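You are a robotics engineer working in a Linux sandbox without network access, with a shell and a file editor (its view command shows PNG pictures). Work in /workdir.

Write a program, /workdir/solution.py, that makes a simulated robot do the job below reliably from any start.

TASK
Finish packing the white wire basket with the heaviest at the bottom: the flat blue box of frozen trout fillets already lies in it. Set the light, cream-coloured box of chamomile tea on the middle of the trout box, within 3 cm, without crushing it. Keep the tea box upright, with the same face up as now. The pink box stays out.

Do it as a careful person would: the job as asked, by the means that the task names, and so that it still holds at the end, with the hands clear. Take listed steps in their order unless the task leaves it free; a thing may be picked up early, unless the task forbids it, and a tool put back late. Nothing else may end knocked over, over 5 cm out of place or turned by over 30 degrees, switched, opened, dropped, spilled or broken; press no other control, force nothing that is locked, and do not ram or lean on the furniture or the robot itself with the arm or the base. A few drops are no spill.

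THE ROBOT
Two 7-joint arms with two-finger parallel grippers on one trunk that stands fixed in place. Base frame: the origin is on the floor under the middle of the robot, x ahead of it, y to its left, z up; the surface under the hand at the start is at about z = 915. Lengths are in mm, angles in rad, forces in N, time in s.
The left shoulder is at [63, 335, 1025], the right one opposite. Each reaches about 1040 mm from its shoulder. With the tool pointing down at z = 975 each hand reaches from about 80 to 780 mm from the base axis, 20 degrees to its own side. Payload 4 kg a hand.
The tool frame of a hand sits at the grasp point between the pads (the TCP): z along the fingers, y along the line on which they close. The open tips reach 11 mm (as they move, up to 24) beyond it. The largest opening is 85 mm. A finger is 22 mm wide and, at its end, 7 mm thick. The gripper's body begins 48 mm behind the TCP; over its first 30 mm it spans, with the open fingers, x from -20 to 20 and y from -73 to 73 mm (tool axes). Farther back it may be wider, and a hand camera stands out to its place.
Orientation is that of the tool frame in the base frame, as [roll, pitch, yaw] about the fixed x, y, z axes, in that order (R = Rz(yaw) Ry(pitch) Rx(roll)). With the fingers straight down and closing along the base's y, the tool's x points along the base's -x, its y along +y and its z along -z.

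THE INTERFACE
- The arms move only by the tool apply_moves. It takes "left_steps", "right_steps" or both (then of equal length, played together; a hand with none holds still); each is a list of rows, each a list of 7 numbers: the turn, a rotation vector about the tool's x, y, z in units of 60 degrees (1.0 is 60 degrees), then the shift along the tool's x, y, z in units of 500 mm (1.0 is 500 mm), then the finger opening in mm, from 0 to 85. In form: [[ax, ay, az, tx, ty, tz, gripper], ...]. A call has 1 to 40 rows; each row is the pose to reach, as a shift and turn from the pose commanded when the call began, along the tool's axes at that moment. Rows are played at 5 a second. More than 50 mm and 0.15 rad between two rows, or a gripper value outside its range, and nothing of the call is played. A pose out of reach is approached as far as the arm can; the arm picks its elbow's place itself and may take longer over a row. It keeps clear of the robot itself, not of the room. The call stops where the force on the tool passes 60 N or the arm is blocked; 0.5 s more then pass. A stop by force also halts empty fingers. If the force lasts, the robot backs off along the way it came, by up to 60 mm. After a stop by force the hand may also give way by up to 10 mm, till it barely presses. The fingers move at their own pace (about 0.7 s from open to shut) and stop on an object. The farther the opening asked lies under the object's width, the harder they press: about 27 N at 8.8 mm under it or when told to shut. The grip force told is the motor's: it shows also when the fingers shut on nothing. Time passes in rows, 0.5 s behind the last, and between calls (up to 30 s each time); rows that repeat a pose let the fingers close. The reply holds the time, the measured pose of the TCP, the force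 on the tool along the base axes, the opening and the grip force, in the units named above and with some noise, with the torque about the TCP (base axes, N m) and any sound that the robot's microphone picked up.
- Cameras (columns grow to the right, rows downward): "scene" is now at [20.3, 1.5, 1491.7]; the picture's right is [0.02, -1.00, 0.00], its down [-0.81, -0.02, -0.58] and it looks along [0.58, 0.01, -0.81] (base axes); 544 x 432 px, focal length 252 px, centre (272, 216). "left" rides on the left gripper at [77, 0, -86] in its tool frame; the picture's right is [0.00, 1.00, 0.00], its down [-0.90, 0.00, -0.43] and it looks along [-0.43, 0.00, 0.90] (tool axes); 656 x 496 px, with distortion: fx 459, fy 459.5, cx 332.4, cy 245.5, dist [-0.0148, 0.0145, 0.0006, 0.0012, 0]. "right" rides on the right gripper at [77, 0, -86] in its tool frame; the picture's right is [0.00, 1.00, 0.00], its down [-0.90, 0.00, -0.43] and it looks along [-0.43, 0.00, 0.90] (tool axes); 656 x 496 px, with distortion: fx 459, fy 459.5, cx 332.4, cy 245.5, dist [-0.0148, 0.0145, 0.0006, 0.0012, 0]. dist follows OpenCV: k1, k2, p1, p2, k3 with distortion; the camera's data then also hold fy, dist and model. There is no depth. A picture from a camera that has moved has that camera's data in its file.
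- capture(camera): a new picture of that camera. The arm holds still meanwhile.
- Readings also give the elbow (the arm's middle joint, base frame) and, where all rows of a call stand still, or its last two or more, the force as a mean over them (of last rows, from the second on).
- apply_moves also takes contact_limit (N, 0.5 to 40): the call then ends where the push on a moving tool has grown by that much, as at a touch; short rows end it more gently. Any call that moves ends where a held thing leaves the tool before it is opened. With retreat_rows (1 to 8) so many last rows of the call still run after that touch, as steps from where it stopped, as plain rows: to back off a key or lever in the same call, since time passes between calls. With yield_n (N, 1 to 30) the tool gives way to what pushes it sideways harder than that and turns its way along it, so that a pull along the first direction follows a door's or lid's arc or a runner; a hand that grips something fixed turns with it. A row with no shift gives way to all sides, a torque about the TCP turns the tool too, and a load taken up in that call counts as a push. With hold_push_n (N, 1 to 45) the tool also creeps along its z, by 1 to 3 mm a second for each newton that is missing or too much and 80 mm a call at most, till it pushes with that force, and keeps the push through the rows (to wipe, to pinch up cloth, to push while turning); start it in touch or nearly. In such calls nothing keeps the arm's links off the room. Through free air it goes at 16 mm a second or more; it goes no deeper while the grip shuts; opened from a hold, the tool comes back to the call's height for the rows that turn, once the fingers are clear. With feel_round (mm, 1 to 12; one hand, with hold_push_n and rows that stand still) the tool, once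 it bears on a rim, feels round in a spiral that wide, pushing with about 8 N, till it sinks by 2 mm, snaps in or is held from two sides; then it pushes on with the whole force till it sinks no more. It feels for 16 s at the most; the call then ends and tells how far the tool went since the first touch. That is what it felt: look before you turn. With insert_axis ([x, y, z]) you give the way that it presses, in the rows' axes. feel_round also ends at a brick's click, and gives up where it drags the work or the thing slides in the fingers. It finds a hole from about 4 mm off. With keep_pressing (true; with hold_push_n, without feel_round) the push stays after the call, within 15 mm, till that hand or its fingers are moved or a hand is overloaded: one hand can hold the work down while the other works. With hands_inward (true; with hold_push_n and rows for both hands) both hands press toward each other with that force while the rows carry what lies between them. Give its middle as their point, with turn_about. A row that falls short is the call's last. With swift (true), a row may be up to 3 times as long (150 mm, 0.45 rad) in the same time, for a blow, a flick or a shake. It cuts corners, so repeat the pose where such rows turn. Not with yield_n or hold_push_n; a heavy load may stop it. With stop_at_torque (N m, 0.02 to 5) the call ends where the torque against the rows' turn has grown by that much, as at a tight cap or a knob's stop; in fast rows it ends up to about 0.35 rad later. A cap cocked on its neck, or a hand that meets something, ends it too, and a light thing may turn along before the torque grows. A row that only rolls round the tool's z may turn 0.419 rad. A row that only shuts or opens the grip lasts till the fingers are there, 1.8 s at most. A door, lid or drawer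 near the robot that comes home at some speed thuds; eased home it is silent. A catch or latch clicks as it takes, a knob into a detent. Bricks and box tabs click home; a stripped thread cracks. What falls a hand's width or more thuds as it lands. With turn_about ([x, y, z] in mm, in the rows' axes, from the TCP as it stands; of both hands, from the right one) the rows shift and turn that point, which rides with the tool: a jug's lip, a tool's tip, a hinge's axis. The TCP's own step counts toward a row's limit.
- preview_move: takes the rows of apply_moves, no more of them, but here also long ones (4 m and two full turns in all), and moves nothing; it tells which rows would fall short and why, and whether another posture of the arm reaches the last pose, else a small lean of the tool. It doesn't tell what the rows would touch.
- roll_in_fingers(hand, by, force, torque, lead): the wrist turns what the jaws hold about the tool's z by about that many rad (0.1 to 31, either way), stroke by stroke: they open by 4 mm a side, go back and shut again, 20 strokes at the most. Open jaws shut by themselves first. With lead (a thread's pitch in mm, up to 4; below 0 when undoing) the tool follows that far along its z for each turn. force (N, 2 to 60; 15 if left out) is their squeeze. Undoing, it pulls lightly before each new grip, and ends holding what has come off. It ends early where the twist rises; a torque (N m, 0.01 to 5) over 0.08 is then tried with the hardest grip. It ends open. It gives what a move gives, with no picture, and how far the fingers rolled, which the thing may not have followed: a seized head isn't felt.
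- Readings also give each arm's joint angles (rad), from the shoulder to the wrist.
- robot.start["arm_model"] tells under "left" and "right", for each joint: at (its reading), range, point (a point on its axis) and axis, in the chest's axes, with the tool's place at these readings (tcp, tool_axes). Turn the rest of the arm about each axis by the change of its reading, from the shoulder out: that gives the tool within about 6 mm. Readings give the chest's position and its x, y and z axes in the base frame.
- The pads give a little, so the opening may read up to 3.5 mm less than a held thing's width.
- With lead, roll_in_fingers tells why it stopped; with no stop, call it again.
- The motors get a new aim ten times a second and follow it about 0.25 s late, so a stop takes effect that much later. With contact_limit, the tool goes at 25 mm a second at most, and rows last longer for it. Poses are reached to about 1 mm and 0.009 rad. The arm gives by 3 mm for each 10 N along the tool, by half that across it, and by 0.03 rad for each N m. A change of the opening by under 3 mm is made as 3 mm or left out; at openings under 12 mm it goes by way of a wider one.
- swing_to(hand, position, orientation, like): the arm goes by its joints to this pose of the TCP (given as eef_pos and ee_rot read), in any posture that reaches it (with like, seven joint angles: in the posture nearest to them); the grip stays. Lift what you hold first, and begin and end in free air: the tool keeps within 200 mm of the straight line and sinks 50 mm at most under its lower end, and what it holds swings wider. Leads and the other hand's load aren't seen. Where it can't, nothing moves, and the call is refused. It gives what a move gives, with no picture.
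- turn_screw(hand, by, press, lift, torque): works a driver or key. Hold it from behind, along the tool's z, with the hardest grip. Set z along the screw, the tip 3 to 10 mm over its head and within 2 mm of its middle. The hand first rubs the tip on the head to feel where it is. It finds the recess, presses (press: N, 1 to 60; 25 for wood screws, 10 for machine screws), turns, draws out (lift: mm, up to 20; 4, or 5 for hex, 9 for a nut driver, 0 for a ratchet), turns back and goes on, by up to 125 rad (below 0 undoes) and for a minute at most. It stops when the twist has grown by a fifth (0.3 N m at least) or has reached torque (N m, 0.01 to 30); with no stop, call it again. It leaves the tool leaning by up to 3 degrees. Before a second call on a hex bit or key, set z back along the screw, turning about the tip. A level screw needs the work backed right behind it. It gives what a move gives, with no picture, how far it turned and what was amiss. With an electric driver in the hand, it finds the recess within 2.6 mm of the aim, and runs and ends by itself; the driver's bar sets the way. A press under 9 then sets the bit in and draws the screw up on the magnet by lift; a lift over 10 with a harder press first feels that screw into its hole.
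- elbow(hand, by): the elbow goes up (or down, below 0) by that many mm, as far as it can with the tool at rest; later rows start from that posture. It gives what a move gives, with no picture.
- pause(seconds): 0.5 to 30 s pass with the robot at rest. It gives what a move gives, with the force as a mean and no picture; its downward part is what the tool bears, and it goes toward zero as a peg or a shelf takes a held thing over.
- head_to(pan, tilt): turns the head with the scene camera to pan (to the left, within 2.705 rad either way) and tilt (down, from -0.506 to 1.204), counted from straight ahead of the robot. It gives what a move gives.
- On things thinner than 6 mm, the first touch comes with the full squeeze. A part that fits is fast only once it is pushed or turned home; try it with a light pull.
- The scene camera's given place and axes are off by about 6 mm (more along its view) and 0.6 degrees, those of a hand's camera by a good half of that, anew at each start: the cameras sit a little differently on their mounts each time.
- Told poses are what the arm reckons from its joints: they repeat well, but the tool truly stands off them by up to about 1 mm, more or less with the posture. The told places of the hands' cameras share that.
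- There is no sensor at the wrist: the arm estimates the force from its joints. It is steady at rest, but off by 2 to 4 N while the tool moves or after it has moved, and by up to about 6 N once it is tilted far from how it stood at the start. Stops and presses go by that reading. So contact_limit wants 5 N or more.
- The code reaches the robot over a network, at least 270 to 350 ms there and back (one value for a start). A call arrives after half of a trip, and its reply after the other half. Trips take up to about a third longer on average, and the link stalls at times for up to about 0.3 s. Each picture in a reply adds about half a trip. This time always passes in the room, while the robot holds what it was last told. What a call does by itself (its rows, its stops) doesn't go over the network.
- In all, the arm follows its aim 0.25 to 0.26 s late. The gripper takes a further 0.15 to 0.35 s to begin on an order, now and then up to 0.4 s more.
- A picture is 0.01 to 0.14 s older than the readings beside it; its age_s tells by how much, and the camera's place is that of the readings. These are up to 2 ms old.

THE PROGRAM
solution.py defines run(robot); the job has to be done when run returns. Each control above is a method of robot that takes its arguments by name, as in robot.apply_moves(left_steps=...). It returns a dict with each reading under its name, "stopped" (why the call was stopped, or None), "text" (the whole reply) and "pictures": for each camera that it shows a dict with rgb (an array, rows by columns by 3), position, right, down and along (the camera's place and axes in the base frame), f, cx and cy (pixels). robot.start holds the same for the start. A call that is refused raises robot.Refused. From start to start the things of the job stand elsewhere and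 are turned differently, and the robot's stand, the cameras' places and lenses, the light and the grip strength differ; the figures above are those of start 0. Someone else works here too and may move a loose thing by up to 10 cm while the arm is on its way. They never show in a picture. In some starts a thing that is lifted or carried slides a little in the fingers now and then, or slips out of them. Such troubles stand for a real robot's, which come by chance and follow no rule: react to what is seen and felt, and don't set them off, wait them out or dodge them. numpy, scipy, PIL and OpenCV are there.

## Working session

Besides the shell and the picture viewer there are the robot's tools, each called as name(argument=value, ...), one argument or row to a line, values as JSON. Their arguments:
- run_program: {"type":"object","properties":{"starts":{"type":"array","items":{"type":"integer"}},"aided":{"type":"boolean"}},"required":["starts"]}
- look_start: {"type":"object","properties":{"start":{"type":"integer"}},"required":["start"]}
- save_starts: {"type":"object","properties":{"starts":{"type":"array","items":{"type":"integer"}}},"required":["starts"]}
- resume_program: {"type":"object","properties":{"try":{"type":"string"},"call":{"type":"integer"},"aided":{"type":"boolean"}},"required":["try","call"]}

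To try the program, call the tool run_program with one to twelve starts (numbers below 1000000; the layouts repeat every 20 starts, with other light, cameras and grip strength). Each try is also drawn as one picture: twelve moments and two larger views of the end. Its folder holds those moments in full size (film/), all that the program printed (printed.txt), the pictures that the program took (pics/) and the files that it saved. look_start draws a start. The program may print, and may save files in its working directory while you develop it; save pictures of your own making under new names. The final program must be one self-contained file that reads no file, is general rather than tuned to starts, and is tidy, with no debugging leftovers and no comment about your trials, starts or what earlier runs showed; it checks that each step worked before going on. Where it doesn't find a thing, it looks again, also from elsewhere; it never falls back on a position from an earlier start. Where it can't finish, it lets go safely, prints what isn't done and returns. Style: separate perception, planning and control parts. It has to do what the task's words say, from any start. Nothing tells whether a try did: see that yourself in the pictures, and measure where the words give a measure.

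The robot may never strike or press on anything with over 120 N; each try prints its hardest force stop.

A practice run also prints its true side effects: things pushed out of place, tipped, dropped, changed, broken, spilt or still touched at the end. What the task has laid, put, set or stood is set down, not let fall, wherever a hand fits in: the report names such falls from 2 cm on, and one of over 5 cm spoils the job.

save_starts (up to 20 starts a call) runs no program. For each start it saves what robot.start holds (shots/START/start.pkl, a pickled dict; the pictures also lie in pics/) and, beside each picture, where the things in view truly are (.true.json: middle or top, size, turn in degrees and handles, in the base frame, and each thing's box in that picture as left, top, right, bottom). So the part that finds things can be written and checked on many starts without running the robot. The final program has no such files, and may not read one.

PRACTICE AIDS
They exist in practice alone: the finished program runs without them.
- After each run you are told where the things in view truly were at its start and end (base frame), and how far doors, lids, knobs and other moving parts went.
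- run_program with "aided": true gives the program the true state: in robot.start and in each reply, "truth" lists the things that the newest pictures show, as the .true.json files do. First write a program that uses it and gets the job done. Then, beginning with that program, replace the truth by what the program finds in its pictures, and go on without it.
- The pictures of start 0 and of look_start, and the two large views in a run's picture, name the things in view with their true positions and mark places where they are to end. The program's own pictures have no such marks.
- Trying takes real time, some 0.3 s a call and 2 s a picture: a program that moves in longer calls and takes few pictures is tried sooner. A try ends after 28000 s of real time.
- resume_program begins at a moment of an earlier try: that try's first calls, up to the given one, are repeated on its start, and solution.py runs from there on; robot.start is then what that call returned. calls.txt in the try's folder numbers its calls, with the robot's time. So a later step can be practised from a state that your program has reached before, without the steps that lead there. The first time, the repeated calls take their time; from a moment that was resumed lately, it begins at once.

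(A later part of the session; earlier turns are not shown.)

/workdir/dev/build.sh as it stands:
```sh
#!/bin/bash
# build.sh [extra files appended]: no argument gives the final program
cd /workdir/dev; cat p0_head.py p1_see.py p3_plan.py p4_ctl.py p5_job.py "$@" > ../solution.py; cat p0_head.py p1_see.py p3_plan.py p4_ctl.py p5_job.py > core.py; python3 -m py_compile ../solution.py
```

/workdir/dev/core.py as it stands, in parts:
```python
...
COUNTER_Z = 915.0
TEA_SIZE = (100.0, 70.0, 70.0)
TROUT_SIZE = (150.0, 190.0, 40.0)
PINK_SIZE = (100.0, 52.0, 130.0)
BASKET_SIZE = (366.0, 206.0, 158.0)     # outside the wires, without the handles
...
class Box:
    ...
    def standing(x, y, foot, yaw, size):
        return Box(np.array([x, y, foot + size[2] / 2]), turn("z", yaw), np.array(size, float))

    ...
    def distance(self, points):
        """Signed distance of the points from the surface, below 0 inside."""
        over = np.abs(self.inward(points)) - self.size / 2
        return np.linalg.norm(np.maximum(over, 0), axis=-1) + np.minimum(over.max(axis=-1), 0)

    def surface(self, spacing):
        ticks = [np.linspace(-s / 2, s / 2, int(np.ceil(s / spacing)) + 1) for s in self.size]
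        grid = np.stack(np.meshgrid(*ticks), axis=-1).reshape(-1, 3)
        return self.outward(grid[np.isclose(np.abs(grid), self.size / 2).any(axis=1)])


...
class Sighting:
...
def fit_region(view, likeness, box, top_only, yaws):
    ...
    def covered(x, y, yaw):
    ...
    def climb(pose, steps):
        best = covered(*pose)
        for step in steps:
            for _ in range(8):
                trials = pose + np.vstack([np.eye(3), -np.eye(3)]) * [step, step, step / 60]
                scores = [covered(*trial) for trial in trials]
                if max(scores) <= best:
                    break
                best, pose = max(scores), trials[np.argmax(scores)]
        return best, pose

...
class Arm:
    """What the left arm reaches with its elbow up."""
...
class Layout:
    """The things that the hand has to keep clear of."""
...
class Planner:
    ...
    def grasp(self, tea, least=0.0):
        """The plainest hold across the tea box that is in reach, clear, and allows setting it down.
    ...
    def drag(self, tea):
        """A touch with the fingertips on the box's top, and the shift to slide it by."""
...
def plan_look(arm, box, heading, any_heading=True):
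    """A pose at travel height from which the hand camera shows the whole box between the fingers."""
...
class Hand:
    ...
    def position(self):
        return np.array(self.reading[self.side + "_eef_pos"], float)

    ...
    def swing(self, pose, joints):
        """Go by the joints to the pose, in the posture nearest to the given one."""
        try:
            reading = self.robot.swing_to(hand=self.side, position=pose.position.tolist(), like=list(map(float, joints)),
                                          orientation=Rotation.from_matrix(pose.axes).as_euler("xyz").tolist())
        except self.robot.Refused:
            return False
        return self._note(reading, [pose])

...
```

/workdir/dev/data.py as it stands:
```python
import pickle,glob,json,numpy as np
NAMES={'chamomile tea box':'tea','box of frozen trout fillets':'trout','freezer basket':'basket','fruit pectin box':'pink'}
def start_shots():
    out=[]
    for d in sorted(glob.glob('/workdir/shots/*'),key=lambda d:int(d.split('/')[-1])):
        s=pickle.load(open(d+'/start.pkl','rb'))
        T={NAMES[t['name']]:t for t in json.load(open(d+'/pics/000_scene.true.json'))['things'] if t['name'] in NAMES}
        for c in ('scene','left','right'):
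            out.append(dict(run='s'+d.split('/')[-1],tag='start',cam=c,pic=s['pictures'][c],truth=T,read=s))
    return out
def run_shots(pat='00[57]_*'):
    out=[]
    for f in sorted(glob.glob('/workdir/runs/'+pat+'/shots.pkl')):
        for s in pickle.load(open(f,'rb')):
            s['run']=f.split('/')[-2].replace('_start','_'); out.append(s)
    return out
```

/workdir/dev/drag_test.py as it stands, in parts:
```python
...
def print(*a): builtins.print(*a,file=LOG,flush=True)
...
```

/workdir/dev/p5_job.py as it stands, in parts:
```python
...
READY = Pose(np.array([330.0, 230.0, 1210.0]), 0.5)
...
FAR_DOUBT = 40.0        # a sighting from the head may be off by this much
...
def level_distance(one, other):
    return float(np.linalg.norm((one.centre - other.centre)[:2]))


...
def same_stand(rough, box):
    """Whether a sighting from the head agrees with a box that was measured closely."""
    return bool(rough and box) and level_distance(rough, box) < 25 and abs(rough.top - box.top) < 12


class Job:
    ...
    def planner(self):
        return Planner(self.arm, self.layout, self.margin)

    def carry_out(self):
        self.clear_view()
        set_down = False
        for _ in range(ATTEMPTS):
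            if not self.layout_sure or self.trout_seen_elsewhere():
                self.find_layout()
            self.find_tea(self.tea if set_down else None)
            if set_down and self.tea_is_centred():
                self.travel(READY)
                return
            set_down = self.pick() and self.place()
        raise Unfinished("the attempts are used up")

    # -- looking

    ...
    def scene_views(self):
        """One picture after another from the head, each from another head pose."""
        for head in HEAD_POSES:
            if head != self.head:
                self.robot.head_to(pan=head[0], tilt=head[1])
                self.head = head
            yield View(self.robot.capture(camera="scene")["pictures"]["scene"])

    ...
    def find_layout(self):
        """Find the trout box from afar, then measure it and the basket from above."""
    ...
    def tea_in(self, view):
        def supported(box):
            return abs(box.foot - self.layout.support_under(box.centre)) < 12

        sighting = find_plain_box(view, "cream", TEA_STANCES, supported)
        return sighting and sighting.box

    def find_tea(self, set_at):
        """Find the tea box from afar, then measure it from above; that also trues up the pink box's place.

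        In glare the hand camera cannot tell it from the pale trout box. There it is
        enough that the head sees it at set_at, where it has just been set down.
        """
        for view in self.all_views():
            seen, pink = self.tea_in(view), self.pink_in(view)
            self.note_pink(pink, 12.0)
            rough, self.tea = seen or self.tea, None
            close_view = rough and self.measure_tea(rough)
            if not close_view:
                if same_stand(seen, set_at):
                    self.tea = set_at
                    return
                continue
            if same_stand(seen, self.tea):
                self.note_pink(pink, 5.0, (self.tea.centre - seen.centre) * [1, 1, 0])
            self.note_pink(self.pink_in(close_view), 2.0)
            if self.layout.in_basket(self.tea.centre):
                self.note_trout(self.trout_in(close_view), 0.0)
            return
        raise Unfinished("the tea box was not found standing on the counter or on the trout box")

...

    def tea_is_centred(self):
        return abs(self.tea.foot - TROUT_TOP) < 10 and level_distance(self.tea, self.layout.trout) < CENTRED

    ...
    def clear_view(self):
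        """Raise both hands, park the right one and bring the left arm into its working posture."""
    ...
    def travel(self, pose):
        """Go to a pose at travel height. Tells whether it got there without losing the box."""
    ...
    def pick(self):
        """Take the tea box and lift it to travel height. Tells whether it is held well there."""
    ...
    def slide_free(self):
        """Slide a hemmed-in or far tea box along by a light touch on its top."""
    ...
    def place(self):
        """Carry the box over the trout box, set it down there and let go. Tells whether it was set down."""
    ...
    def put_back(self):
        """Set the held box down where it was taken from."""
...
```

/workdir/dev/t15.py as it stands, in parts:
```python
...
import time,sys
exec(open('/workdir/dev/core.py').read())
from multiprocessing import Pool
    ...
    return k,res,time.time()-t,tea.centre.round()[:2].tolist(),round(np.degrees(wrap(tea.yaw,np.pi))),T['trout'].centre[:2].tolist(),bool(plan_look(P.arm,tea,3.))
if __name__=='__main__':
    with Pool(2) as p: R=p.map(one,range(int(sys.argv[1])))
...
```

```bash
cd /workdir/dev; python3 - <<'E'
import glob,re,numpy as np
n=0;big=[];fin=[]
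for f in sorted(glob.glob('/workdir/runs/0[12]*/log.txt')):
    prev=None;tag=''
    for l in open(f):
        if 'cap#' in l: cam,tag=l.split()[1:3]
        m=re.search(r'> tea_in \[(.*?)\]',l)
        if m:
            p=np.array(eval(m.group(1)))
            if prev and prev[0]=='scene' and 'measure_tea' in tag:
                d=np.linalg.norm((p-prev[1])[:2]); n+=1
                (fin if p[2]>980 else big).append((round(d),f.split('/')[-2]))
            prev=(cam,p)
print(n,'counter',sorted(big)[-5:],'on trout',sorted(fin)[-5:])
def sub(f,a,b):
    s=open(f).read(); assert s.count(a)==1,(f,a,s.count(a)); open(f,'w').write(s.replace(a,b))
sub('p5_job.py','''            if set_down and self.tea_is_centred():
                self.travel(READY)
                return
            set_down = self.pick() and self.place()
''','''            if set_down and self.tea_is_centred():
                self.travel(READY)
                if not self.tea_seen_elsewhere():
                    return
            else:
                set_down = self.pick() and self.place()
''')
sub('p5_job.py','''    def tea_is_centred(self):''','''    def tea_seen_elsewhere(self):
        seen = self.tea_in(next(self.scene_views()))
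        return bool(seen) and level_distance(seen, self.tea) > FAR_DOUBT

    def tea_is_centred(self):''')
E
./build.sh; python3 -m pyflakes ../solution.py 2>&1 | head; awk 'length>120' ../solution.py | wc -l; python3 - <<'E'
import ast,re
src=open('/workdir/solution.py').read(); t=ast.parse(src)
names=[n.name for n in ast.walk(t) if isinstance(n,(ast.FunctionDef,ast.ClassDef))]+[x.id for n in t.body if isinstance(n,ast.Assign) for x in n.targets]
print('unused',[n for n in names if len(re.findall(r'\b'+n+r'\b',src))<2 and not n.startswith('__')])
print(len(src.split('\n')),'lines', re.findall(r'(?i)\b(start \d|trial|debug|truth|open\(|pickle)\w*',src))
E
```

```text
145 counter [(16, '021_start62'), (17, '010_start46'), (17, '022_start109'), (32, '023_start124'), (60, '010_start51')] on trout [(19, '022_start109'), (20, '021_start59'), (20, '021_start62'), (21, '021_start56'), (23, '010_start46')]
python3.13: No module named pyflakes
1
unused []
1306 lines ['trial', 'trial', 'trial', 'trial', 'trial']
```

```bash
cd /workdir/dev; python3 - <<'E'
def sub(f,a,b):
    s=open(f).read(); assert s.count(a)==1,(f,a,s.count(a)); open(f,'w').write(s.replace(a,b))
sub('p5_job.py','level_distance(rough, box) < 25','level_distance(rough, box) < 30')
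sub('p1_see.py','''                trials = pose + np.vstack([np.eye(3), -np.eye(3)]) * [step, step, step / 60]
                scores = [covered(*trial) for trial in trials]
                if max(scores) <= best:
                    break
                best, pose = max(scores), trials[np.argmax(scores)]
''','''                neighbours = pose + np.vstack([np.eye(3), -np.eye(3)]) * [step, step, step / 60]
                scores = [covered(*neighbour) for neighbour in neighbours]
                if max(scores) <= best:
                    break
                best, pose = max(scores), neighbours[np.argmax(scores)]
''')
sub('p4_ctl.py','''        try:
            reading = self.robot.swing_to(hand=self.side, position=pose.position.tolist(), like=list(map(float, joints)),
                                          orientation=Rotation.from_matrix(pose.axes).as_euler("xyz").tolist())
''','''        orientation = Rotation.from_matrix(pose.axes).as_euler("xyz")
        try:
            reading = self.robot.swing_to(hand=self.side, position=pose.position.tolist(),
                                          orientation=orientation.tolist(), like=[float(angle) for angle in joints])
''')
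E
./build.sh; awk 'length>120' ../solution.py; cat > t18.py <<'E'
from data import *
exec(open('/workdir/dev/core.py').read())
from multiprocessing import Pool
from collections import Counter
read=[s for s in start_shots() if s['cam']=='scene'][0]['read']
def one(k):
    r=np.random.default_rng(k); x,y=[(360,150),(410,50),(410,250),(460,100),(460,50),(510,100),(510,200),(560,150)][k%8]
    trout=Box.standing(x,y,921,0,TROUT_SIZE)
    lay=Layout(trout,Box.standing(x,y,COUNTER_Z,0,BASKET_SIZE),Box.standing(x-60,y-470,910,np.pi/2,np.array(PINK_SIZE)+10))
    P=Planner(Arm(read),lay)
    while 1:
        tea=Box.standing(x+r.uniform(-185,-10),y+r.uniform(-345,-175),COUNTER_Z,r.uniform(0,3.14),TEA_SIZE)
        if min(b.distance(replace(tea,size=tea.size-[0,0,10]).surface(4.)).min() for b in P.obstacles)>10: break
    looks=all(plan_look(P.arm,trout,h,False) for h in (0.2,np.pi)) and bool(plan_look(P.arm,tea,3.))
    return (x,y),('grasp' if P.grasp(tea) else 'drag' if P.drag(tea) else 'NONE')+('' if looks else '-nolook')
if __name__=='__main__':
    with Pool(2) as p: R=p.map(one,range(400))
    for key in sorted({k for k,_ in R}): print(key,dict(Counter(v for k,v in R if k==key)))
E
time python3 t18.py
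```

```text
(360, 150) {'grasp': 47, 'drag': 3}
(410, 50) {'grasp': 48, 'drag': 2}
(410, 250) {'grasp': 49, 'drag': 1}
(460, 50) {'grasp': 46, 'drag': 4}
(460, 100) {'grasp': 49, 'drag': 1}
(510, 100) {'grasp': 48, 'drag': 2}
(510, 200) {'grasp': 50}
(560, 150) {'grasp': 48, 'drag': 2}
real	0m8.053s
user	0m14.193s
sys	0m0.343s
```

run_program(
  starts=[200,201,202,203,204,205,206,207,208,209],
)

```text
start 200: the program ran to its end; ended at 103 s after 53 calls; force stops 0; side effects: none; picture: runs/025_start200/film.png
truly, at the start (base frame, mm): chamomile tea box middle [285.0, -95.0, 950.0], turned -85.0 degrees; box of frozen trout fillets middle [410.0, 150.0, 941.0], turned -180.0 degrees; freezer basket middle [408.0, 151.0, 1000.0], turned 90.0 degrees; fruit pectin box middle [350.0, -320.0, 980.0], turned 90.0 degrees; baking cabinet left drawer middle [404.0, -122.0, 775.0], slid to 0.0 (shut 0.0, open 424.0); walnut middle [720.0, -127.0, 936.0], turned 162.0 degrees
truly, at the end (base frame, mm): chamomile tea box middle [411.0, 153.0, 996.0], turned 0.0 degrees; box of frozen trout fillets middle [410.0, 150.0, 941.0], turned -180.0 degrees; freezer basket middle [408.0, 151.0, 1000.0], turned 90.0 degrees; fruit pectin box middle [350.0, -320.0, 980.0], turned 90.0 degrees; jar cabinet right drawer middle [404.0, 292.0, 775.0], slid to 0.0 (shut 0.0, open 424.0)
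truly, parts that move: baking cabinet left drawer slides from 0 (shut) to 424 (open) mm: 0 at the start, 0 to 0 on the way, 0 at the end; jar cabinet right drawer slides from 0 (shut) to 424 (open) mm: 0 at the start, 0 to 0 on the way, 0 at the end; citrus press lever turns from 0 (shut) to 112 (open) degrees: -0 at the start, -0 to -0 on the way, -0 at the end; tortilla press lever turns from 0 (shut) to 112 (open) degrees: -0 at the start, -0 to -0 on the way, -0 at the end
Done: the tea box stands on the middle of the trout box.

start 201: the program ran to its end; ended at 91 s after 47 calls; force stops 0; side effects: none; picture: runs/025_start201/film.png
truly, at the start (base frame, mm): chamomile tea box middle [253.0, -102.0, 950.0], turned 41.0 degrees; box of frozen trout fillets middle [410.0, 150.0, 941.0], turned -180.0 degrees; freezer basket middle [408.0, 151.0, 1000.0], turned 90.0 degrees; fruit pectin box middle [350.0, -320.0, 980.0], turned 90.0 degrees; baking cabinet left drawer middle [404.0, -122.0, 775.0], slid to 0.0 (shut 0.0, open 424.0); citrus press lever middle [787.0, 280.0, 1075.0], turned to -0.0 degrees (shut 0.0, open 112.0); jar cabinet right drawer middle [404.0, 292.0, 775.0], slid to 0.0 (shut 0.0, open 424.0); steel mixing bowl middle [650.0, 520.0, 977.0], turned -90.0 degrees; walnut middle [720.0, -127.0, 936.0], turned 162.0 degrees
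truly, at the end (base frame, mm): chamomile tea box middle [411.0, 151.0, 996.0], turned 0.0 degrees; box of frozen trout fillets middle [410.0, 150.0, 941.0], turned -180.0 degrees; freezer basket middle [408.0, 151.0, 1000.0], turned 90.0 degrees; fruit pectin box middle [350.0, -320.0, 980.0], turned 90.0 degrees; jar cabinet right drawer middle [404.0, 292.0, 775.0], slid to 0.0 (shut 0.0, open 424.0)
truly, parts that move: baking cabinet left drawer slides from 0 (shut) to 424 (open) mm: 0 at the start, 0 to 0 on the way, 0 at the end; citrus press lever turns from 0 (shut) to 112 (open) degrees: -0 at the start, -0 to -0 on the way, -0 at the end; jar cabinet right drawer slides from 0 (shut) to 424 (open) mm: 0 at the start, 0 to 0 on the way, 0 at the end; tortilla press lever turns from 0 (shut) to 112 (open) degrees: -0 at the start, -0 to -0 on the way, -0 at the end; baking cabinet right drawer slides from 0 (shut) to 424 (open) mm: 0 at the start, 0 to 0 on the way, 0 at the end
Done: the tea box stands on the middle of the trout box.

start 202: the program ran to its end; ended at 320 s after 147 calls; force stops 0; side effects: none; picture: runs/025_start202/film.png
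truly, at the start (base frame, mm): chamomile tea box middle [409.0, -183.0, 950.0], turned -138.0 degrees; box of frozen trout fillets middle [460.0, 150.0, 941.0], turned 180.0 degrees; freezer basket middle [459.0, 150.0, 1000.0], turned 90.0 degrees; fruit pectin box middle [400.0, -320.0, 980.0], turned 90.0 degrees; baking cabinet left drawer middle [454.0, -122.0, 775.0], slid to 0.0 (shut 0.0, open 424.0); jar cabinet right drawer middle [454.0, 292.0, 775.0], slid to 0.0 (shut 0.0, open 424.0); walnut middle [770.0, -127.0, 936.0], turned 162.0 degrees; walnut middle [785.0, -174.0, 936.0], turned -126.0 degrees; tortilla press lever middle [827.0, 70.0, 952.0], turned to -0.0 degrees (shut 0.0, open 112.0); tortilla press middle [810.0, 70.0, 944.0], turned -90.0 degrees; nut dish middle [810.0, -140.0, 930.0], turned 90.0 degrees; walnut middle [810.0, -98.0, 936.0], turned 90.0 degrees
truly, at the end (base frame, mm): chamomile tea box middle [461.0, 151.0, 996.0], turned -180.0 degrees; box of frozen trout fillets middle [460.0, 150.0, 941.0], turned 180.0 degrees; freezer basket middle [459.0, 150.0, 1000.0], turned 90.0 degrees; fruit pectin box middle [400.0, -320.0, 980.0], turned 90.0 degrees
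truly, parts that move: baking cabinet left drawer slides from 0 (shut) to 424 (open) mm: 0 at the start, 0 to 0 on the way, 0 at the end; jar cabinet right drawer slides from 0 (shut) to 424 (open) mm: 0 at the start, 0 to 0 on the way, 0 at the end; tortilla press lever turns from 0 (shut) to 112 (open) degrees: -0 at the start, -0 to -0 on the way, -0 at the end; citrus press lever turns from 0 (shut) to 112 (open) degrees: -0 at the start, -0 to -0 on the way, -0 at the end; baking cabinet right drawer slides from 0 (shut) to 424 (open) mm: 0 at the start, 0 to 0 on the way, 0 at the end; lever nutcracker lever turns from 0 (shut) to 112 (open) degrees: -0 at the start, -0 to -0 on the way, -0 at the end
Done: the tea box stands on the middle of the trout box.

start 203: the program ran to its end; ended at 77 s after 39 calls; force stops 0; side effects: none; picture: runs/025_start203/film.png
truly, at the start (base frame, mm): chamomile tea box middle [238.0, -146.0, 950.0], turned -148.0 degrees; box of frozen trout fillets middle [410.0, 100.0, 941.0], turned -180.0 degrees; freezer basket middle [409.0, 101.0, 1000.0], turned 90.0 degrees; fruit pectin box middle [350.0, -370.0, 980.0], turned 90.0 degrees; baking cabinet left drawer middle [404.0, -172.0, 775.0], slid to 0.0 (shut 0.0, open 424.0); walnut middle [720.0, -177.0, 936.0], turned 162.0 degrees; walnut middle [735.0, -224.0, 936.0], turned -126.0 degrees; jar cabinet right drawer middle [404.0, 242.0, 775.0], slid to 0.0 (shut 0.0, open 424.0); walnut middle [760.0, -148.0, 936.0], turned 90.0 degrees; nut dish middle [760.0, -190.0, 930.0], turned 90.0 degrees; walnut middle [785.0, -224.0, 936.0], turned -54.0 degrees
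truly, at the end (base frame, mm): chamomile tea box middle [412.0, 101.0, 996.0], turned 180.0 degrees; box of frozen trout fillets middle [410.0, 100.0, 941.0], turned -180.0 degrees; freezer basket middle [409.0, 101.0, 1000.0], turned 90.0 degrees; fruit pectin box middle [350.0, -370.0, 980.0], turned 90.0 degrees; jar cabinet right drawer middle [404.0, 242.0, 775.0], slid to 0.0 (shut 0.0, open 424.0)
truly, parts that move: baking cabinet left drawer slides from 0 (shut) to 424 (open) mm: 0 at the start, 0 to 0 on the way, 0 at the end; jar cabinet right drawer slides from 0 (shut) to 424 (open) mm: 0 at the start, 0 to 0 on the way, 0 at the end; citrus press lever turns from 0 (shut) to 112 (open) degrees: -0 at the start, -0 to -0 on the way, -0 at the end; tortilla press lever turns from 0 (shut) to 112 (open) degrees: -0 at the start, -0 to -0 on the way, -0 at the end
Done: the tea box stands on the middle of the trout box.

start 204: the program ran to its end; ended at 84 s after 39 calls; force stops 0; side effects: none; picture: runs/025_start204/film.png
truly, at the start (base frame, mm): chamomile tea box middle [326.0, -133.0, 950.0], turned -71.0 degrees; box of frozen trout fillets middle [410.0, 100.0, 941.0], turned -180.0 degrees; freezer basket middle [409.0, 101.0, 1000.0], turned 90.0 degrees; fruit pectin box middle [350.0, -370.0, 980.0], turned 90.0 degrees; baking cabinet left drawer middle [404.0, -172.0, 775.0], slid to 0.0 (shut 0.0, open 424.0); jar cabinet right drawer middle [404.0, 242.0, 775.0], slid to 0.0 (shut 0.0, open 424.0); walnut middle [720.0, -177.0, 936.0], turned 162.0 degrees; walnut middle [735.0, -224.0, 936.0], turned -126.0 degrees; tortilla press lever middle [777.0, 20.0, 952.0], turned to -0.0 degrees (shut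 0.0, open 112.0); tortilla press middle [760.0, 20.0, 944.0], turned -90.0 degrees; nut dish middle [760.0, -190.0, 930.0], turned 90.0 degrees; walnut middle [760.0, -148.0, 936.0], turned 90.0 degrees; citrus press middle [780.0, 230.0, 1001.0], turned -90.0 degrees; walnut middle [785.0, -224.0, 936.0], turned -54.0 degrees; steel mixing bowl middle [650.0, 470.0, 977.0], turned -90.0 degrees; lever nutcracker lever middle [797.0, -350.0, 979.0], turned to -0.0 degrees (shut 0.0, open 112.0)
truly, at the end (base frame, mm): chamomile tea box middle [411.0, 100.0, 996.0], turned 0.0 degrees; box of frozen trout fillets middle [410.0, 100.0, 941.0], turned -180.0 degrees; freezer basket middle [409.0, 101.0, 1000.0], turned 90.0 degrees; fruit pectin box middle [350.0, -370.0, 980.0], turned 90.0 degrees; jar cabinet right drawer middle [404.0, 242.0, 775.0], slid to 0.0 (shut 0.0, open 424.0)
truly, parts that move: baking cabinet left drawer slides from 0 (shut) to 424 (open) mm: 0 at the start, 0 to 0 on the way, 0 at the end; jar cabinet right drawer slides from 0 (shut) to 424 (open) mm: 0 at the start, 0 to 0 on the way, 0 at the end; tortilla press lever turns from 0 (shut) to 112 (open) degrees: -0 at the start, -0 to -0 on the way, -0 at the end; lever nutcracker lever turns from 0 (shut) to 112 (open) degrees: -0 at the start, -0 to -0 on the way, -0 at the end; citrus press lever turns from 0 (shut) to 112 (open) degrees: -0 at the start, -0 to -0 on the way, -0 at the end
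Done: the tea box stands on the middle of the trout box.

start 205: the program ran to its end; ended at 79 s after 39 calls; force stops 0; side effects: none; picture: runs/025_start205/film.png
truly, at the start (base frame, mm): chamomile tea box middle [307.0, -81.0, 950.0], turned 82.0 degrees; box of frozen trout fillets middle [460.0, 200.0, 941.0], turned 180.0 degrees; freezer basket middle [459.0, 200.0, 1000.0], turned 90.0 degrees; fruit pectin box middle [400.0, -270.0, 980.0], turned 90.0 degrees; baking cabinet left drawer middle [454.0, -72.0, 775.0], slid to 0.0 (shut 0.0, open 424.0); walnut middle [770.0, -77.0, 936.0], turned 162.0 degrees; nut dish middle [810.0, -90.0, 930.0], turned 90.0 degrees; jar cabinet right drawer middle [454.0, 342.0, 775.0], slid to 0.0 (shut 0.0, open 424.0)
truly, at the end (base frame, mm): chamomile tea box middle [460.0, 201.0, 996.0], turned 0.0 degrees; box of frozen trout fillets middle [460.0, 200.0, 941.0], turned 180.0 degrees; freezer basket middle [459.0, 200.0, 1000.0], turned 90.0 degrees; fruit pectin box middle [400.0, -270.0, 980.0], turned 90.0 degrees
truly, parts that move: baking cabinet left drawer slides from 0 (shut) to 424 (open) mm: 0 at the start, 0 to 0 on the way, 0 at the end; jar cabinet right drawer slides from 0 (shut) to 424 (open) mm: 0 at the start, 0 to 0 on the way, 0 at the end; citrus press lever turns from 0 (shut) to 112 (open) degrees: -0 at the start, -0 to -0 on the way, -0 at the end; tortilla press lever turns from 0 (shut) to 112 (open) degrees: -0 at the start, -0 to -0 on the way, -0 at the end
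Done: the tea box stands on the middle of the trout box.

start 206: the program ran to its end; ended at 79 s after 40 calls; force stops 0; side effects: none; picture: runs/025_start206/film.png
truly, at the start (base frame, mm): chamomile tea box middle [432.0, -177.0, 950.0], turned 27.0 degrees; box of frozen trout fillets middle [460.0, 100.0, 941.0], turned 180.0 degrees; freezer basket middle [459.0, 100.0, 1000.0], turned 90.0 degrees; fruit pectin box middle [400.0, -370.0, 980.0], turned 90.0 degrees; baking cabinet left drawer middle [454.0, -172.0, 775.0], slid to 0.0 (shut 0.0, open 424.0); walnut middle [770.0, -177.0, 936.0], turned 162.0 degrees; jar cabinet right drawer middle [454.0, 242.0, 775.0], slid to 0.0 (shut 0.0, open 424.0); walnut middle [810.0, -148.0, 936.0], turned 90.0 degrees; nut dish middle [810.0, -190.0, 930.0], turned 90.0 degrees
truly, at the end (base frame, mm): chamomile tea box middle [462.0, 101.0, 996.0], turned 0.0 degrees; box of frozen trout fillets middle [460.0, 100.0, 941.0], turned 180.0 degrees; freezer basket middle [459.0, 100.0, 1000.0], turned 90.0 degrees; fruit pectin box middle [400.0, -370.0, 980.0], turned 90.0 degrees
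truly, parts that move: baking cabinet left drawer slides from 0 (shut) to 424 (open) mm: 0 at the start, 0 to 0 on the way, 0 at the end; jar cabinet right drawer slides from 0 (shut) to 424 (open) mm: 0 at the start, 0 to 0 on the way, 0 at the end; citrus press lever turns from 0 (shut) to 112 (open) degrees: -0 at the start, -0 to -0 on the way, -0 at the end; tortilla press lever turns from 0 (shut) to 112 (open) degrees: -0 at the start, -0 to -0 on the way, -0 at the end; baking cabinet right drawer slides from 0 (shut) to 424 (open) mm: 0 at the start, 0 to 0 on the way, 0 at the end; lever nutcracker lever turns from 0 (shut) to 112 (open) degrees: -0 at the start, -0 to -0 on the way, -0 at the end
Done: the tea box stands on the middle of the trout box.

start 207: the program ran to its end; ended at 81 s after 39 calls; force stops 0; side effects: none; picture: runs/025_start207/film.png
truly, at the start (base frame, mm): chamomile tea box middle [298.0, -85.0, 950.0], turned 27.0 degrees; box of frozen trout fillets middle [410.0, 200.0, 941.0], turned 180.0 degrees; freezer basket middle [409.0, 200.0, 1000.0], turned 90.0 degrees; fruit pectin box middle [350.0, -270.0, 980.0], turned 90.0 degrees; walnut middle [720.0, -77.0, 936.0], turned 162.0 degrees; walnut middle [735.0, -124.0, 936.0], turned -126.0 degrees; baking cabinet left drawer middle [404.0, -72.0, 775.0], slid to 0.0 (shut 0.0, open 424.0); walnut middle [760.0, -48.0, 936.0], turned 90.0 degrees; nut dish middle [760.0, -90.0, 930.0], turned 90.0 degrees; lever nutcracker lever middle [797.0, -250.0, 979.0], turned to -0.0 degrees (shut 0.0, open 112.0); citrus press lever middle [787.0, 330.0, 1075.0], turned to -0.0 degrees (shut 0.0, open 112.0); jar cabinet right drawer middle [404.0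, 342.0, 775.0], slid to 0.0 (shut 0.0, open 424.0); tortilla press lever middle [777.0, 120.0, 952.0], turned to -0.0 degrees (shut 0.0, open 112.0); lever nutcracker middle [800.0, -250.0, 952.0], turned -90.0 degrees; tortilla press middle [760.0, 120.0, 944.0], turned -90.0 degrees
truly, at the end (base frame, mm): chamomile tea box middle [411.0, 199.0, 996.0], turned 0.0 degrees; box of frozen trout fillets middle [410.0, 200.0, 941.0], turned 180.0 degrees; freezer basket middle [409.0, 200.0, 1000.0], turned 90.0 degrees; fruit pectin box middle [350.0, -270.0, 980.0], turned 90.0 degrees
truly, parts that move: baking cabinet left drawer slides from 0 (shut) to 424 (open) mm: 0 at the start, 0 to 0 on the way, 0 at the end; lever nutcracker lever turns from 0 (shut) to 112 (open) degrees: -0 at the start, -0 to -0 on the way, -0 at the end; citrus press lever turns from 0 (shut) to 112 (open) degrees: -0 at the start, -0 to -0 on the way, -0 at the end; jar cabinet right drawer slides from 0 (shut) to 424 (open) mm: 0 at the start, 0 to 0 on the way, 0 at the end; tortilla press lever turns from 0 (shut) to 112 (open) degrees: -0 at the start, -0 to -0 on the way, -0 at the end
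Done: the tea box stands on the middle of the trout box.

start 208: the program ran to its end; ended at 79 s after 38 calls; force stops 0; side effects: none; picture: runs/025_start208/film.png
truly, at the start (base frame, mm): chamomile tea box middle [344.0, -134.0, 950.0], turned 5.0 degrees; box of frozen trout fillets middle [410.0, 200.0, 941.0], turned 180.0 degrees; freezer basket middle [409.0, 200.0, 1000.0], turned 90.0 degrees; fruit pectin box middle [350.0, -270.0, 980.0], turned 90.0 degrees; jar cabinet right drawer middle [404.0, 342.0, 775.0], slid to 0.0 (shut 0.0, open 424.0); tortilla press lever middle [777.0, 120.0, 952.0], turned to -0.0 degrees (shut 0.0, open 112.0); tortilla press middle [760.0, 120.0, 944.0], turned -90.0 degrees; baking cabinet left drawer middle [404.0, -72.0, 775.0], slid to 0.0 (shut 0.0, open 424.0); walnut middle [720.0, -77.0, 936.0], turned 162.0 degrees
truly, at the end (base frame, mm): chamomile tea box middle [412.0, 201.0, 996.0], turned 0.0 degrees; box of frozen trout fillets middle [410.0, 200.0, 941.0], turned 180.0 degrees; freezer basket middle [409.0, 200.0, 1000.0], turned 90.0 degrees; fruit pectin box middle [350.0, -270.0, 980.0], turned 90.0 degrees
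truly, parts that move: jar cabinet right drawer slides from 0 (shut) to 424 (open) mm: 0 at the start, 0 to 0 on the way, 0 at the end; tortilla press lever turns from 0 (shut) to 112 (open) degrees: -0 at the start, -0 to -0 on the way, -0 at the end; baking cabinet left drawer slides from 0 (shut) to 424 (open) mm: 0 at the start, 0 to 0 on the way, 0 at the end; citrus press lever turns from 0 (shut) to 112 (open) degrees: -0 at the start, -0 to -0 on the way, -0 at the end; baking cabinet right drawer slides from 0 (shut) to 424 (open) mm: 0 at the start, 0 to 0 on the way, 0 at the end
Done: the tea box stands on the middle of the trout box.

start 209: the program ran to its end; ended at 90 s after 46 calls; force stops 0; side effects: none; picture: runs/025_start209/film.png
truly, at the start (base frame, mm): chamomile tea box middle [339.0, -98.0, 950.0], turned -138.0 degrees; box of frozen trout fillets middle [410.0, 150.0, 941.0], turned 180.0 degrees; freezer basket middle [409.0, 150.0, 1000.0], turned 90.0 degrees; fruit pectin box middle [350.0, -320.0, 980.0], turned 90.0 degrees; walnut middle [720.0, -127.0, 936.0], turned 162.0 degrees; baking cabinet left drawer middle [404.0, -122.0, 775.0], slid to 0.0 (shut 0.0, open 424.0); walnut middle [735.0, -174.0, 936.0], turned -126.0 degrees; walnut middle [760.0, -98.0, 936.0], turned 90.0 degrees; nut dish middle [760.0, -140.0, 930.0], turned 90.0 degrees; walnut middle [800.0, -127.0, 936.0], turned 18.0 degrees; tortilla press lever middle [777.0, 70.0, 952.0], turned to -0.0 degrees (shut 0.0, open 112.0); tortilla press middle [760.0, 70.0, 944.0], turned -90.0 degrees; lever nutcracker lever middle [797.0, -300.0, 979.0], turned to -0.0 degrees (shut 0.0, open 112.0)
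truly, at the end (base frame, mm): chamomile tea box middle [411.0, 151.0, 996.0], turned 180.0 degrees; box of frozen trout fillets middle [410.0, 150.0, 941.0], turned 180.0 degrees; freezer basket middle [409.0, 150.0, 1000.0], turned 90.0 degrees; fruit pectin box middle [350.0, -320.0, 980.0], turned 90.0 degrees; jar cabinet right drawer middle [404.0, 292.0, 775.0], slid to 0.0 (shut 0.0, open 424.0)
truly, parts that move: baking cabinet left drawer slides from 0 (shut) to 424 (open) mm: 0 at the start, 0 to 0 on the way, 0 at the end; tortilla press lever turns from 0 (shut) to 112 (open) degrees: -0 at the start, -0 to -0 on the way, -0 at the end; lever nutcracker lever turns from 0 (shut) to 112 (open) degrees: -0 at the start, -0 to -0 on the way, -0 at the end; jar cabinet right drawer slides from 0 (shut) to 424 (open) mm: 0 at the start, 0 to 0 on the way, 0 at the end; citrus press lever turns from 0 (shut) to 112 (open) degrees: -0 at the start, -0 to -0 on the way, -0 at the end
Done: the tea box stands on the middle of the trout box.
```

```bash
cd /workdir/runs; ls 025_start202 | head; head -c 900 025_start202/calls.txt; echo; cd ../dev; python3 - <<'E'
from PIL import Image
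im=Image.open('/workdir/runs/025_start202/film.png').crop((0,0,1280,600)); im.save('/tmp/a.png')
E
```

```text
calls.txt
film
film.png
pics
printed.txt
solution.py
1 1.8 s apply_moves
2 5.3 s swing_to
3 7.3 s apply_moves
4 9.7 s swing_to
5 11.1 s head_to
6 11.4 s capture
7 13.6 s apply_moves
8 13.9 s capture
9 19.5 s apply_moves
10 21.2 s apply_moves
11 21.5 s capture
12 22.2 s capture
13 25.4 s apply_moves
14 25.7 s capture
15 27.3 s apply_moves
16 33.2 s apply_moves
17 36.1 s apply_moves
18 36.5 s capture
19 40.6 s apply_moves
20 40.9 s capture
21 41.4 s capture
22 45.3 s apply_moves
23 45.7 s capture
24 48.8 s apply_moves
25 51.7 s apply_moves
26 57.3 s apply_moves
27 60.5 s apply_moves
28 63.9 s apply_moves
29 67.5 s apply_moves
30 69.1 s apply_moves
31 72.5 s apply_moves
32 74.8 s apply_moves
33 75.0 s capture
34 75.5 s capture
35 80.8 s apply_moves
36 84.6 s swing_to
37 84.9 s capture
38 87.8 s apply_moves
39 90.4 s apply_moves
40 95.8 s apply_moves
41 99.5 s apply_moves
42 103.0 s apply_moves
43 105.6 s apply_moves
44 107.2 s apply_moves
45 
```

View /tmp/a.png

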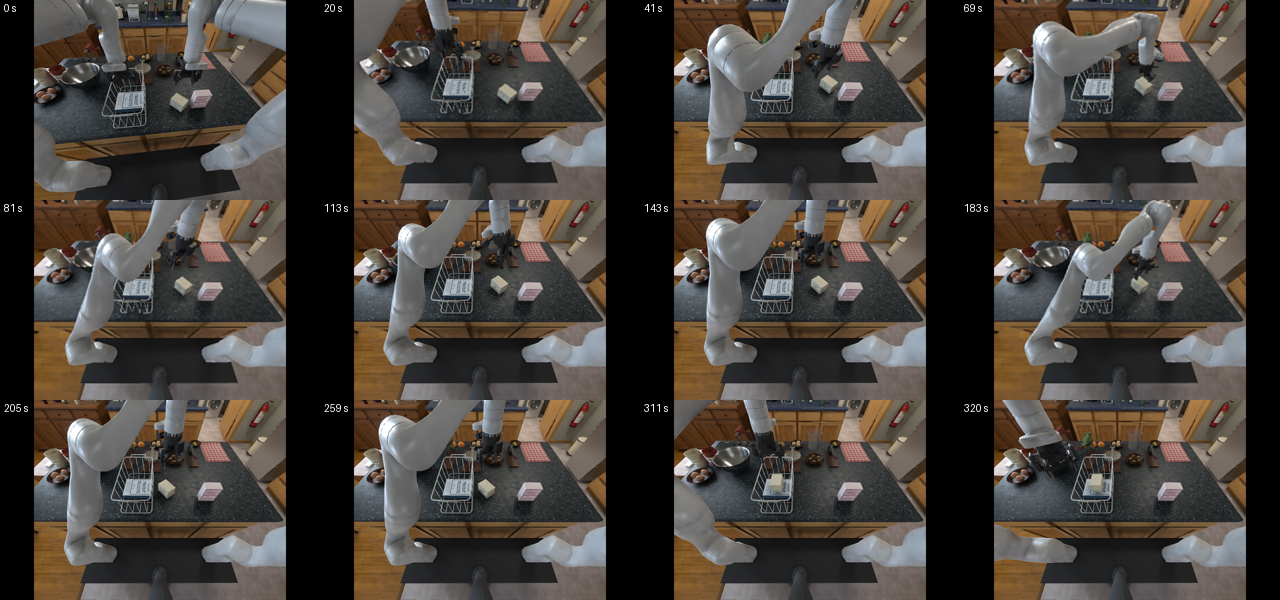

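```bash
cd /workdir/dev; cp ../solution.py /workdir/dev/final_v1.py; ./build.sh hooks.py; awk '{printf "%s:%s ", $2, substr($4,1,1)} END {print ""}' ../runs/025_start202/calls.txt | cut -c1-1500
```

```text
1.8:a 5.3:s 7.3:a 9.7:s 11.1:h 11.4:c 13.6:a 13.9:c 19.5:a 21.2:a 21.5:c 22.2:c 25.4:a 25.7:c 27.3:a 33.2:a 36.1:a 36.5:c 40.6:a 40.9:c 41.4:c 45.3:a 45.7:c 48.8:a 51.7:a 57.3:a 60.5:a 63.9:a 67.5:a 69.1:a 72.5:a 74.8:a 75.0:c 75.5:c 80.8:a 84.6:s 84.9:c 87.8:a 90.4:a 95.8:a 99.5:a 103.0:a 105.6:a 107.2:a 110.4:a 112.6:a 112.9:c 113.4:c 116.5:a 116.8:c 118.2:a 126.0:a 128.0:a 128.2:c 131.8:a 133.9:a 134.2:c 136.6:a 138.7:a 140.3:a 143.1:a 143.4:c 143.9:c 145.3:a 145.6:c 147.0:a 154.8:a 156.6:a 156.9:c 160.5:a 162.5:a 162.9:c 164.5:a 166.3:a 167.9:a 171.2:a 171.4:c 171.9:c 173.5:a 173.9:c 175.3:a 183.1:a 185.0:a 185.3:c 188.8:a 190.8:a 191.1:c 193.3:a 197.3:a 197.6:c 198.8:a 201.1:a 202.7:a 203.8:a 204.1:c 204.6:c 210.6:a 212.4:a 212.7:c 214.1:a 220.9:a 221.2:c 224.8:a 226.8:a 227.1:c 228.7:a 231.9:a 232.2:c 238.0:a 239.8:a 247.2:a 247.5:c 249.8:a 252.7:a 253.0:c 255.2:a 258.4:a 258.7:c 259.2:c 265.2:a 267.0:a 267.3:c 268.6:a 275.4:a 275.7:c 279.2:a 281.2:a 281.5:c 283.1:a 286.3:a 286.6:c 292.2:a 292.5:c 293.7:a 299.9:a 300.2:c 302.4:a 305.5:a 305.8:c 307.6:a 310.4:a 310.7:c 311.3:c 312.9:a 313.2:c 319.5:a 319.8:c 
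```

resume_program(
  try="025_start202",
  call=19,
  aided=true,
)

```text
start 202: the program ran to its end; ended at 344 s after 144 calls; force stops 0; side effects: none; picture: runs/026_start202/film.png
truly, at the start (base frame, mm): chamomile tea box middle [409.0, -183.0, 950.0], turned -138.0 degrees; box of frozen trout fillets middle [460.0, 150.0, 941.0], turned 180.0 degrees; freezer basket middle [459.0, 150.0, 1000.0], turned 90.0 degrees; fruit pectin box middle [400.0, -320.0, 980.0], turned 90.0 degrees; baking cabinet left drawer middle [454.0, -122.0, 775.0], slid to 0.0 (shut 0.0, open 424.0); jar cabinet right drawer middle [454.0, 292.0, 775.0], slid to 0.0 (shut 0.0, open 424.0); walnut middle [770.0, -127.0, 936.0], turned 162.0 degrees; walnut middle [785.0, -174.0, 936.0], turned -126.0 degrees; tortilla press lever middle [827.0, 70.0, 952.0], turned to -0.0 degrees (shut 0.0, open 112.0); tortilla press middle [810.0, 70.0, 944.0], turned -90.0 degrees; nut dish middle [810.0, -140.0, 930.0], turned 90.0 degrees; walnut middle [810.0, -98.0, 936.0], turned 90.0 degrees
truly, at the end (base frame, mm): chamomile tea box middle [465.0, 155.0, 996.0], turned 0.0 degrees; box of frozen trout fillets middle [460.0, 150.0, 941.0], turned 180.0 degrees; freezer basket middle [459.0, 150.0, 1000.0], turned 90.0 degrees; fruit pectin box middle [400.0, -320.0, 980.0], turned 90.0 degrees
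truly, parts that move: baking cabinet left drawer slides from 0 (shut) to 424 (open) mm: 0 at the start, 0 to 0 on the way, 0 at the end; jar cabinet right drawer slides from 0 (shut) to 424 (open) mm: 0 at the start, 0 to 0 on the way, 0 at the end; tortilla press lever turns from 0 (shut) to 112 (open) degrees: -0 at the start, -0 to -0 on the way, -0 at the end; baking cabinet right drawer slides from 0 (shut) to 424 (open) mm: 0 at the start, 0 to 0 on the way, 0 at the end; citrus press lever turns from 0 (shut) to 112 (open) degrees: -0 at the start, -0 to -0 on the way, -0 at the end; lever nutcracker lever turns from 0 (shut) to 112 (open) degrees: -0 at the start, -0 to -0 on the way, -0 at the end
Done: the tea box stands on the middle of the trout box.
```

```bash
cd /workdir/dev; grep -E "check_hold \(|slide_free \[|grip \[|put_back/let_go \[|left the|reach|swing|stopped|line_up \[" ../runs/026_start202/log.txt | grep -v "cap#" | sed 's/e on the tool changed by as much as was asked/TOUCH/; s/apply //' | cut -c1-150 | head -60
```

```text
42.2 swing clear_view [378.6, -109.8, 1164.8] Fz 0.5 w 85.2 0.0  | tea [495.0, -209.0, 950.0] -140.0 0
43.8 clear_view [378.9, -107.7, 1200.2] Fz 0.9 w 85.2 0.1  | tea [495.0, -209.0, 950.0] -140.0 0 left hand out of reach, approached as far as the arm 
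56.1 swing clear_view [329.9, 230.2, 1209.8] Fz -0.7 w 85.2 0.0  | tea [495.0, -209.0, 950.0] -140.0 0
75.2 pick/slide_free [457.1, -113.1, 1164.6] Fz -0.3 w 45.2 0.1  | tea [495.0, -209.0, 950.0] -140.0 0
91.2 pick/slide_free [503.5, -224.6, 1009.7] Fz 1.8 w 45.2 0.0 TOUCH | tea [495.0, -209.0, 950.0] -140.0 0
94.9 pick/slide_free [484.0, -178.6, 1009.5] Fz 2.5 w 45.6 0.3  | tea [477.0, -165.0, 950.0] -140.0 0
96.5 pick/slide_free [484.7, -178.7, 1033.4] Fz 0.1 w 45.2 0.1  | tea [476.0, -165.0, 950.0] -140.0 0
125.1 pick/grip [476.7, -166.4, 960.2] Fz 1.6 w 69.5 4.6  | tea [477.0, -166.0, 950.0] -140.0 0
      > check_hold (True, [-0.8, 1.3, 10.8], '[477.0, -167.9, 949.4] yaw 40.5 tilt 0.5 h 70')
129.9 pick/rise [458.1, -121.2, 1078.4] Fz 0.1 w 66.4 0.1 w 8 (left hand): the held thing left the tool | tea [471.0, -150.0, 950.0] -140.0 0
      > check_hold (False, None, None)
153.8 pick/grip [471.1, -150.7, 961.2] Fz 1.6 w 69.5 4.5  | tea [471.0, -150.0, 950.0] -140.0 0
      > check_hold (True, [-0.8, 1.4, 12.0], '[471.4, -152.3, 949.2] yaw 40.6 tilt 0.5 h 70')
157.6 pick/rise [470.5, -150.6, 1050.3] Fz 0.1 w 66.4 0.1 w 7 (left hand): the held thing left the tool | tea [472.0, -151.0, 950.0] -139.0 0
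      > check_hold (False, None, None)
182.3 pick/grip [472.3, -152.9, 960.8] Fz 1.4 w 69.5 4.8  | tea [473.0, -152.0, 950.0] -139.0 0
      > check_hold (True, [-0.1, 1.0, 11.7], '[472.9, -153.6, 949.1] yaw 41.3 tilt 0.5 h 70')
187.1 pick/rise [472.6, -141.2, 1052.9] Fz 0.3 w 66.4 0.0 w 7 (left hand): the held thing left the tool | tea [473.0, -152.0, 950.0] -139.0 0
      > check_hold (False, None, None)
211.4 pick/grip [473.1, -153.7, 960.8] Fz 1.2 w 69.5 3.8  | tea [474.0, -153.0, 950.0] -139.0 0
      > check_hold (True, [0.2, 0.9, 11.5], '[473.9, -154.3, 949.3] yaw 41.4 tilt 0.5 h 70')
216.6 pick/rise [473.6, -110.2, 1085.7] Fz 0.1 w 66.4 0.1  10 (left hand): the held thing left the tool | tea [474.0, -135.0, 950.0] -139.0 0
      > check_hold (False, None, None)
239.4 pick/grip [474.0, -135.8, 961.1] Fz 1.7 w 69.5 4.5  | tea [475.0, -135.0, 950.0] -139.0 0
      > check_hold (True, [-0.2, 1.2, 11.8], '[474.6, -136.8, 949.3] yaw 41.5 tilt 0.4 h 70')
245.0 pick/rise [443.6, -61.7, 1165.4] Fz 0.3 w 67.2 0.1  15 (left hand): the held thing left the tool | tea [448.0, -69.0, 950.0] -137.0 0 heard: thu
      > check_hold (False, None, None)
266.3 pick/grip [447.6, -70.9, 960.7] Fz 1.5 w 69.2 6.5  | tea [448.0, -70.0, 950.0] -136.0 0
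      > check_hold (True, [0.0, 1.3, 11.6], '[448.5, -71.8, 949.1] yaw 44.1 tilt 0.5 h 70')
272.1 pick/rise [463.1, -33.4, 1164.8] Fz 0.2 w 66.0 0.1  16 (left hand): the held thing left the tool | tea [449.0, -31.0, 950.0] -140.0 0 heard: thu
      > check_hold (False, None, None)
279.6 pick/come_down/travel [470.8, -15.3, 1166.8] Fz 0.3 w 85.2 0.1  | tea [449.0, -31.0, 950.0] -140.0 0 left hand out of reach, approached as far a
286.4 swing pick/come_down/travel [449.5, -32.0, 1165.4] Fz -0.4 w 85.2 0.0  | tea [449.0, -31.0, 950.0] -140.0 0
299.1 pick/grip [450.4, -31.0, 960.6] Fz 1.9 w 69.5 4.9  | tea [449.0, -31.0, 950.0] -140.0 0
      > check_hold (True, [2.3, -0.1, 10.6], '[450.8, -30.8, 949.7] yaw -139.7 tilt 0.5 h 70')
      > check_hold (True, [2.9, -0.4, 10.4], '[450.6, -31.3, 1153.6] yaw -139.7 tilt 0.6 h 70')
      > check_hold (True, [5.1, 0.6, 15.5], '[431.2, 222.8, 1148.7] yaw 0.5 tilt 2.0 h 70')
      > check_hold (True, [5.3, 0.3, 16.0], '[449.4, 190.8, 1147.8] yaw 0.5 tilt 0.2 h 70')
      > check_hold (True, [5.5, 0.4, 15.8], '[464.5, 154.0, 1018.0] yaw 0.5 tilt 0.1 h 70')
      > check_hold (True, [5.3, 0.7, 16.0], '[464.7, 153.6, 995.0] yaw 0.6 tilt 0.6 h 70')
```

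```bash
cd /workdir/dev; cat > x_cycle.py <<'E'

# ---- experiment: repeated lifts with alternating squeeze
def _cycle(self):
    global GRIP_UNDER, LEAST_DEPTH
    LEAST_DEPTH=-20
    self.clear_view(); self.find_layout(); n=0
    for k in range(30):
        self.find_tea(None)
        GRIP_UNDER=(7.0,5.0,3.0)[n%3]
        if self.planner.grasp(self.tea) is None:
            self.slide_free(); continue
        if self.pick(): self.put_back()
        n+=1
        if n==12: break
Job.carry_out=_cycle
E
./build.sh hooks.py x_cycle.py; cat > cyc.py <<'E'
import sys,glob,re
for f in sorted(glob.glob('/workdir/runs/%s_*/log.txt'%sys.argv[1])):
    out=[]
    for l in open(f):
        if 'pick/grip [' in l: out.append('\n  w%s F%s'%re.search(r' w ([\d.]+) ([\d.]+)',l).groups())
        elif 'left the tool' in l: out.append('OUT(%s z%s)'%(l.split()[2].split('/')[-1],l.split()[5][:4]))
        elif '> check_hold (True' in l: out.append('%.0f'%eval(re.search(r'\[.*?\]',l).group(0))[2])
    print(f.split('/')[-2],' '.join(out))
E
```

```text
(no output)
```

resume_program(
  try="025_start202",
  call=19,
  aided=true,
)

```text
start 202: the program ran to its end; ended at 578 s after 242 calls; force stops 0; side effects: none; picture: runs/027_start202/film.png
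truly, at the start (base frame, mm): chamomile tea box middle [409.0, -183.0, 950.0], turned -138.0 degrees; box of frozen trout fillets middle [460.0, 150.0, 941.0], turned 180.0 degrees; freezer basket middle [459.0, 150.0, 1000.0], turned 90.0 degrees; fruit pectin box middle [400.0, -320.0, 980.0], turned 90.0 degrees; baking cabinet left drawer middle [454.0, -122.0, 775.0], slid to 0.0 (shut 0.0, open 424.0); jar cabinet right drawer middle [454.0, 292.0, 775.0], slid to 0.0 (shut 0.0, open 424.0); walnut middle [770.0, -127.0, 936.0], turned 162.0 degrees; walnut middle [785.0, -174.0, 936.0], turned -126.0 degrees; tortilla press lever middle [827.0, 70.0, 952.0], turned to -0.0 degrees (shut 0.0, open 112.0); tortilla press middle [810.0, 70.0, 944.0], turned -90.0 degrees; nut dish middle [810.0, -140.0, 930.0], turned 90.0 degrees; walnut middle [810.0, -98.0, 936.0], turned 90.0 degrees
truly, at the end (base frame, mm): chamomile tea box middle [434.0, -42.0, 950.0], turned -78.0 degrees; box of frozen trout fillets middle [460.0, 150.0, 941.0], turned 180.0 degrees; freezer basket middle [459.0, 150.0, 1000.0], turned 90.0 degrees; fruit pectin box middle [400.0, -320.0, 980.0], turned 90.0 degrees; baking cabinet left drawer middle [454.0, -122.0, 775.0], slid to 0.0 (shut 0.0, open 424.0)
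truly, parts that move: baking cabinet left drawer slides from 0 (shut) to 424 (open) mm: 0 at the start, 0 to 0 on the way, 0 at the end; jar cabinet right drawer slides from 0 (shut) to 424 (open) mm: 0 at the start, 0 to 0 on the way, 0 at the end; tortilla press lever turns from 0 (shut) to 112 (open) degrees: -0 at the start, -0 to -0 on the way, -0 at the end; citrus press lever turns from 0 (shut) to 112 (open) degrees: -0 at the start, -0 to -0 on the way, -0 at the end; lever nutcracker lever turns from 0 (shut) to 112 (open) degrees: -0 at the start, -0 to -0 on the way, -0 at the end; baking cabinet right drawer slides from 0 (shut) to 424 (open) mm: 0 at the start, 0 to 0 on the way, 0 at the end
Done: the tea box stands on the middle of the trout box.
```

```bash
cd /workdir/dev; python3 cyc.py 027
```

```text
027_start202 
  w68.8 F14.8 12 12 12 12 
  w68.8 F11.7 12 12 17 17 
  w69.5 F5.1 11 24 
  w68.8 F15.2 12 20 OUT(travel z1164) 
  w68.8 F12.1 13 OUT(rise z1143) 
  w69.2 F5.2 12 23 OUT(descend z1069) 
  w68.8 F15.2 13 13 12 13 
  w68.8 F11.9 12 13 44 
  w69.5 F4.1 12 12 12 11 
  w68.8 F14.5 12 18 17 17 
  w68.8 F11.0 12 13 13 12 
  w69.5 F4.2 12 12 OUT(descend z1058)
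```

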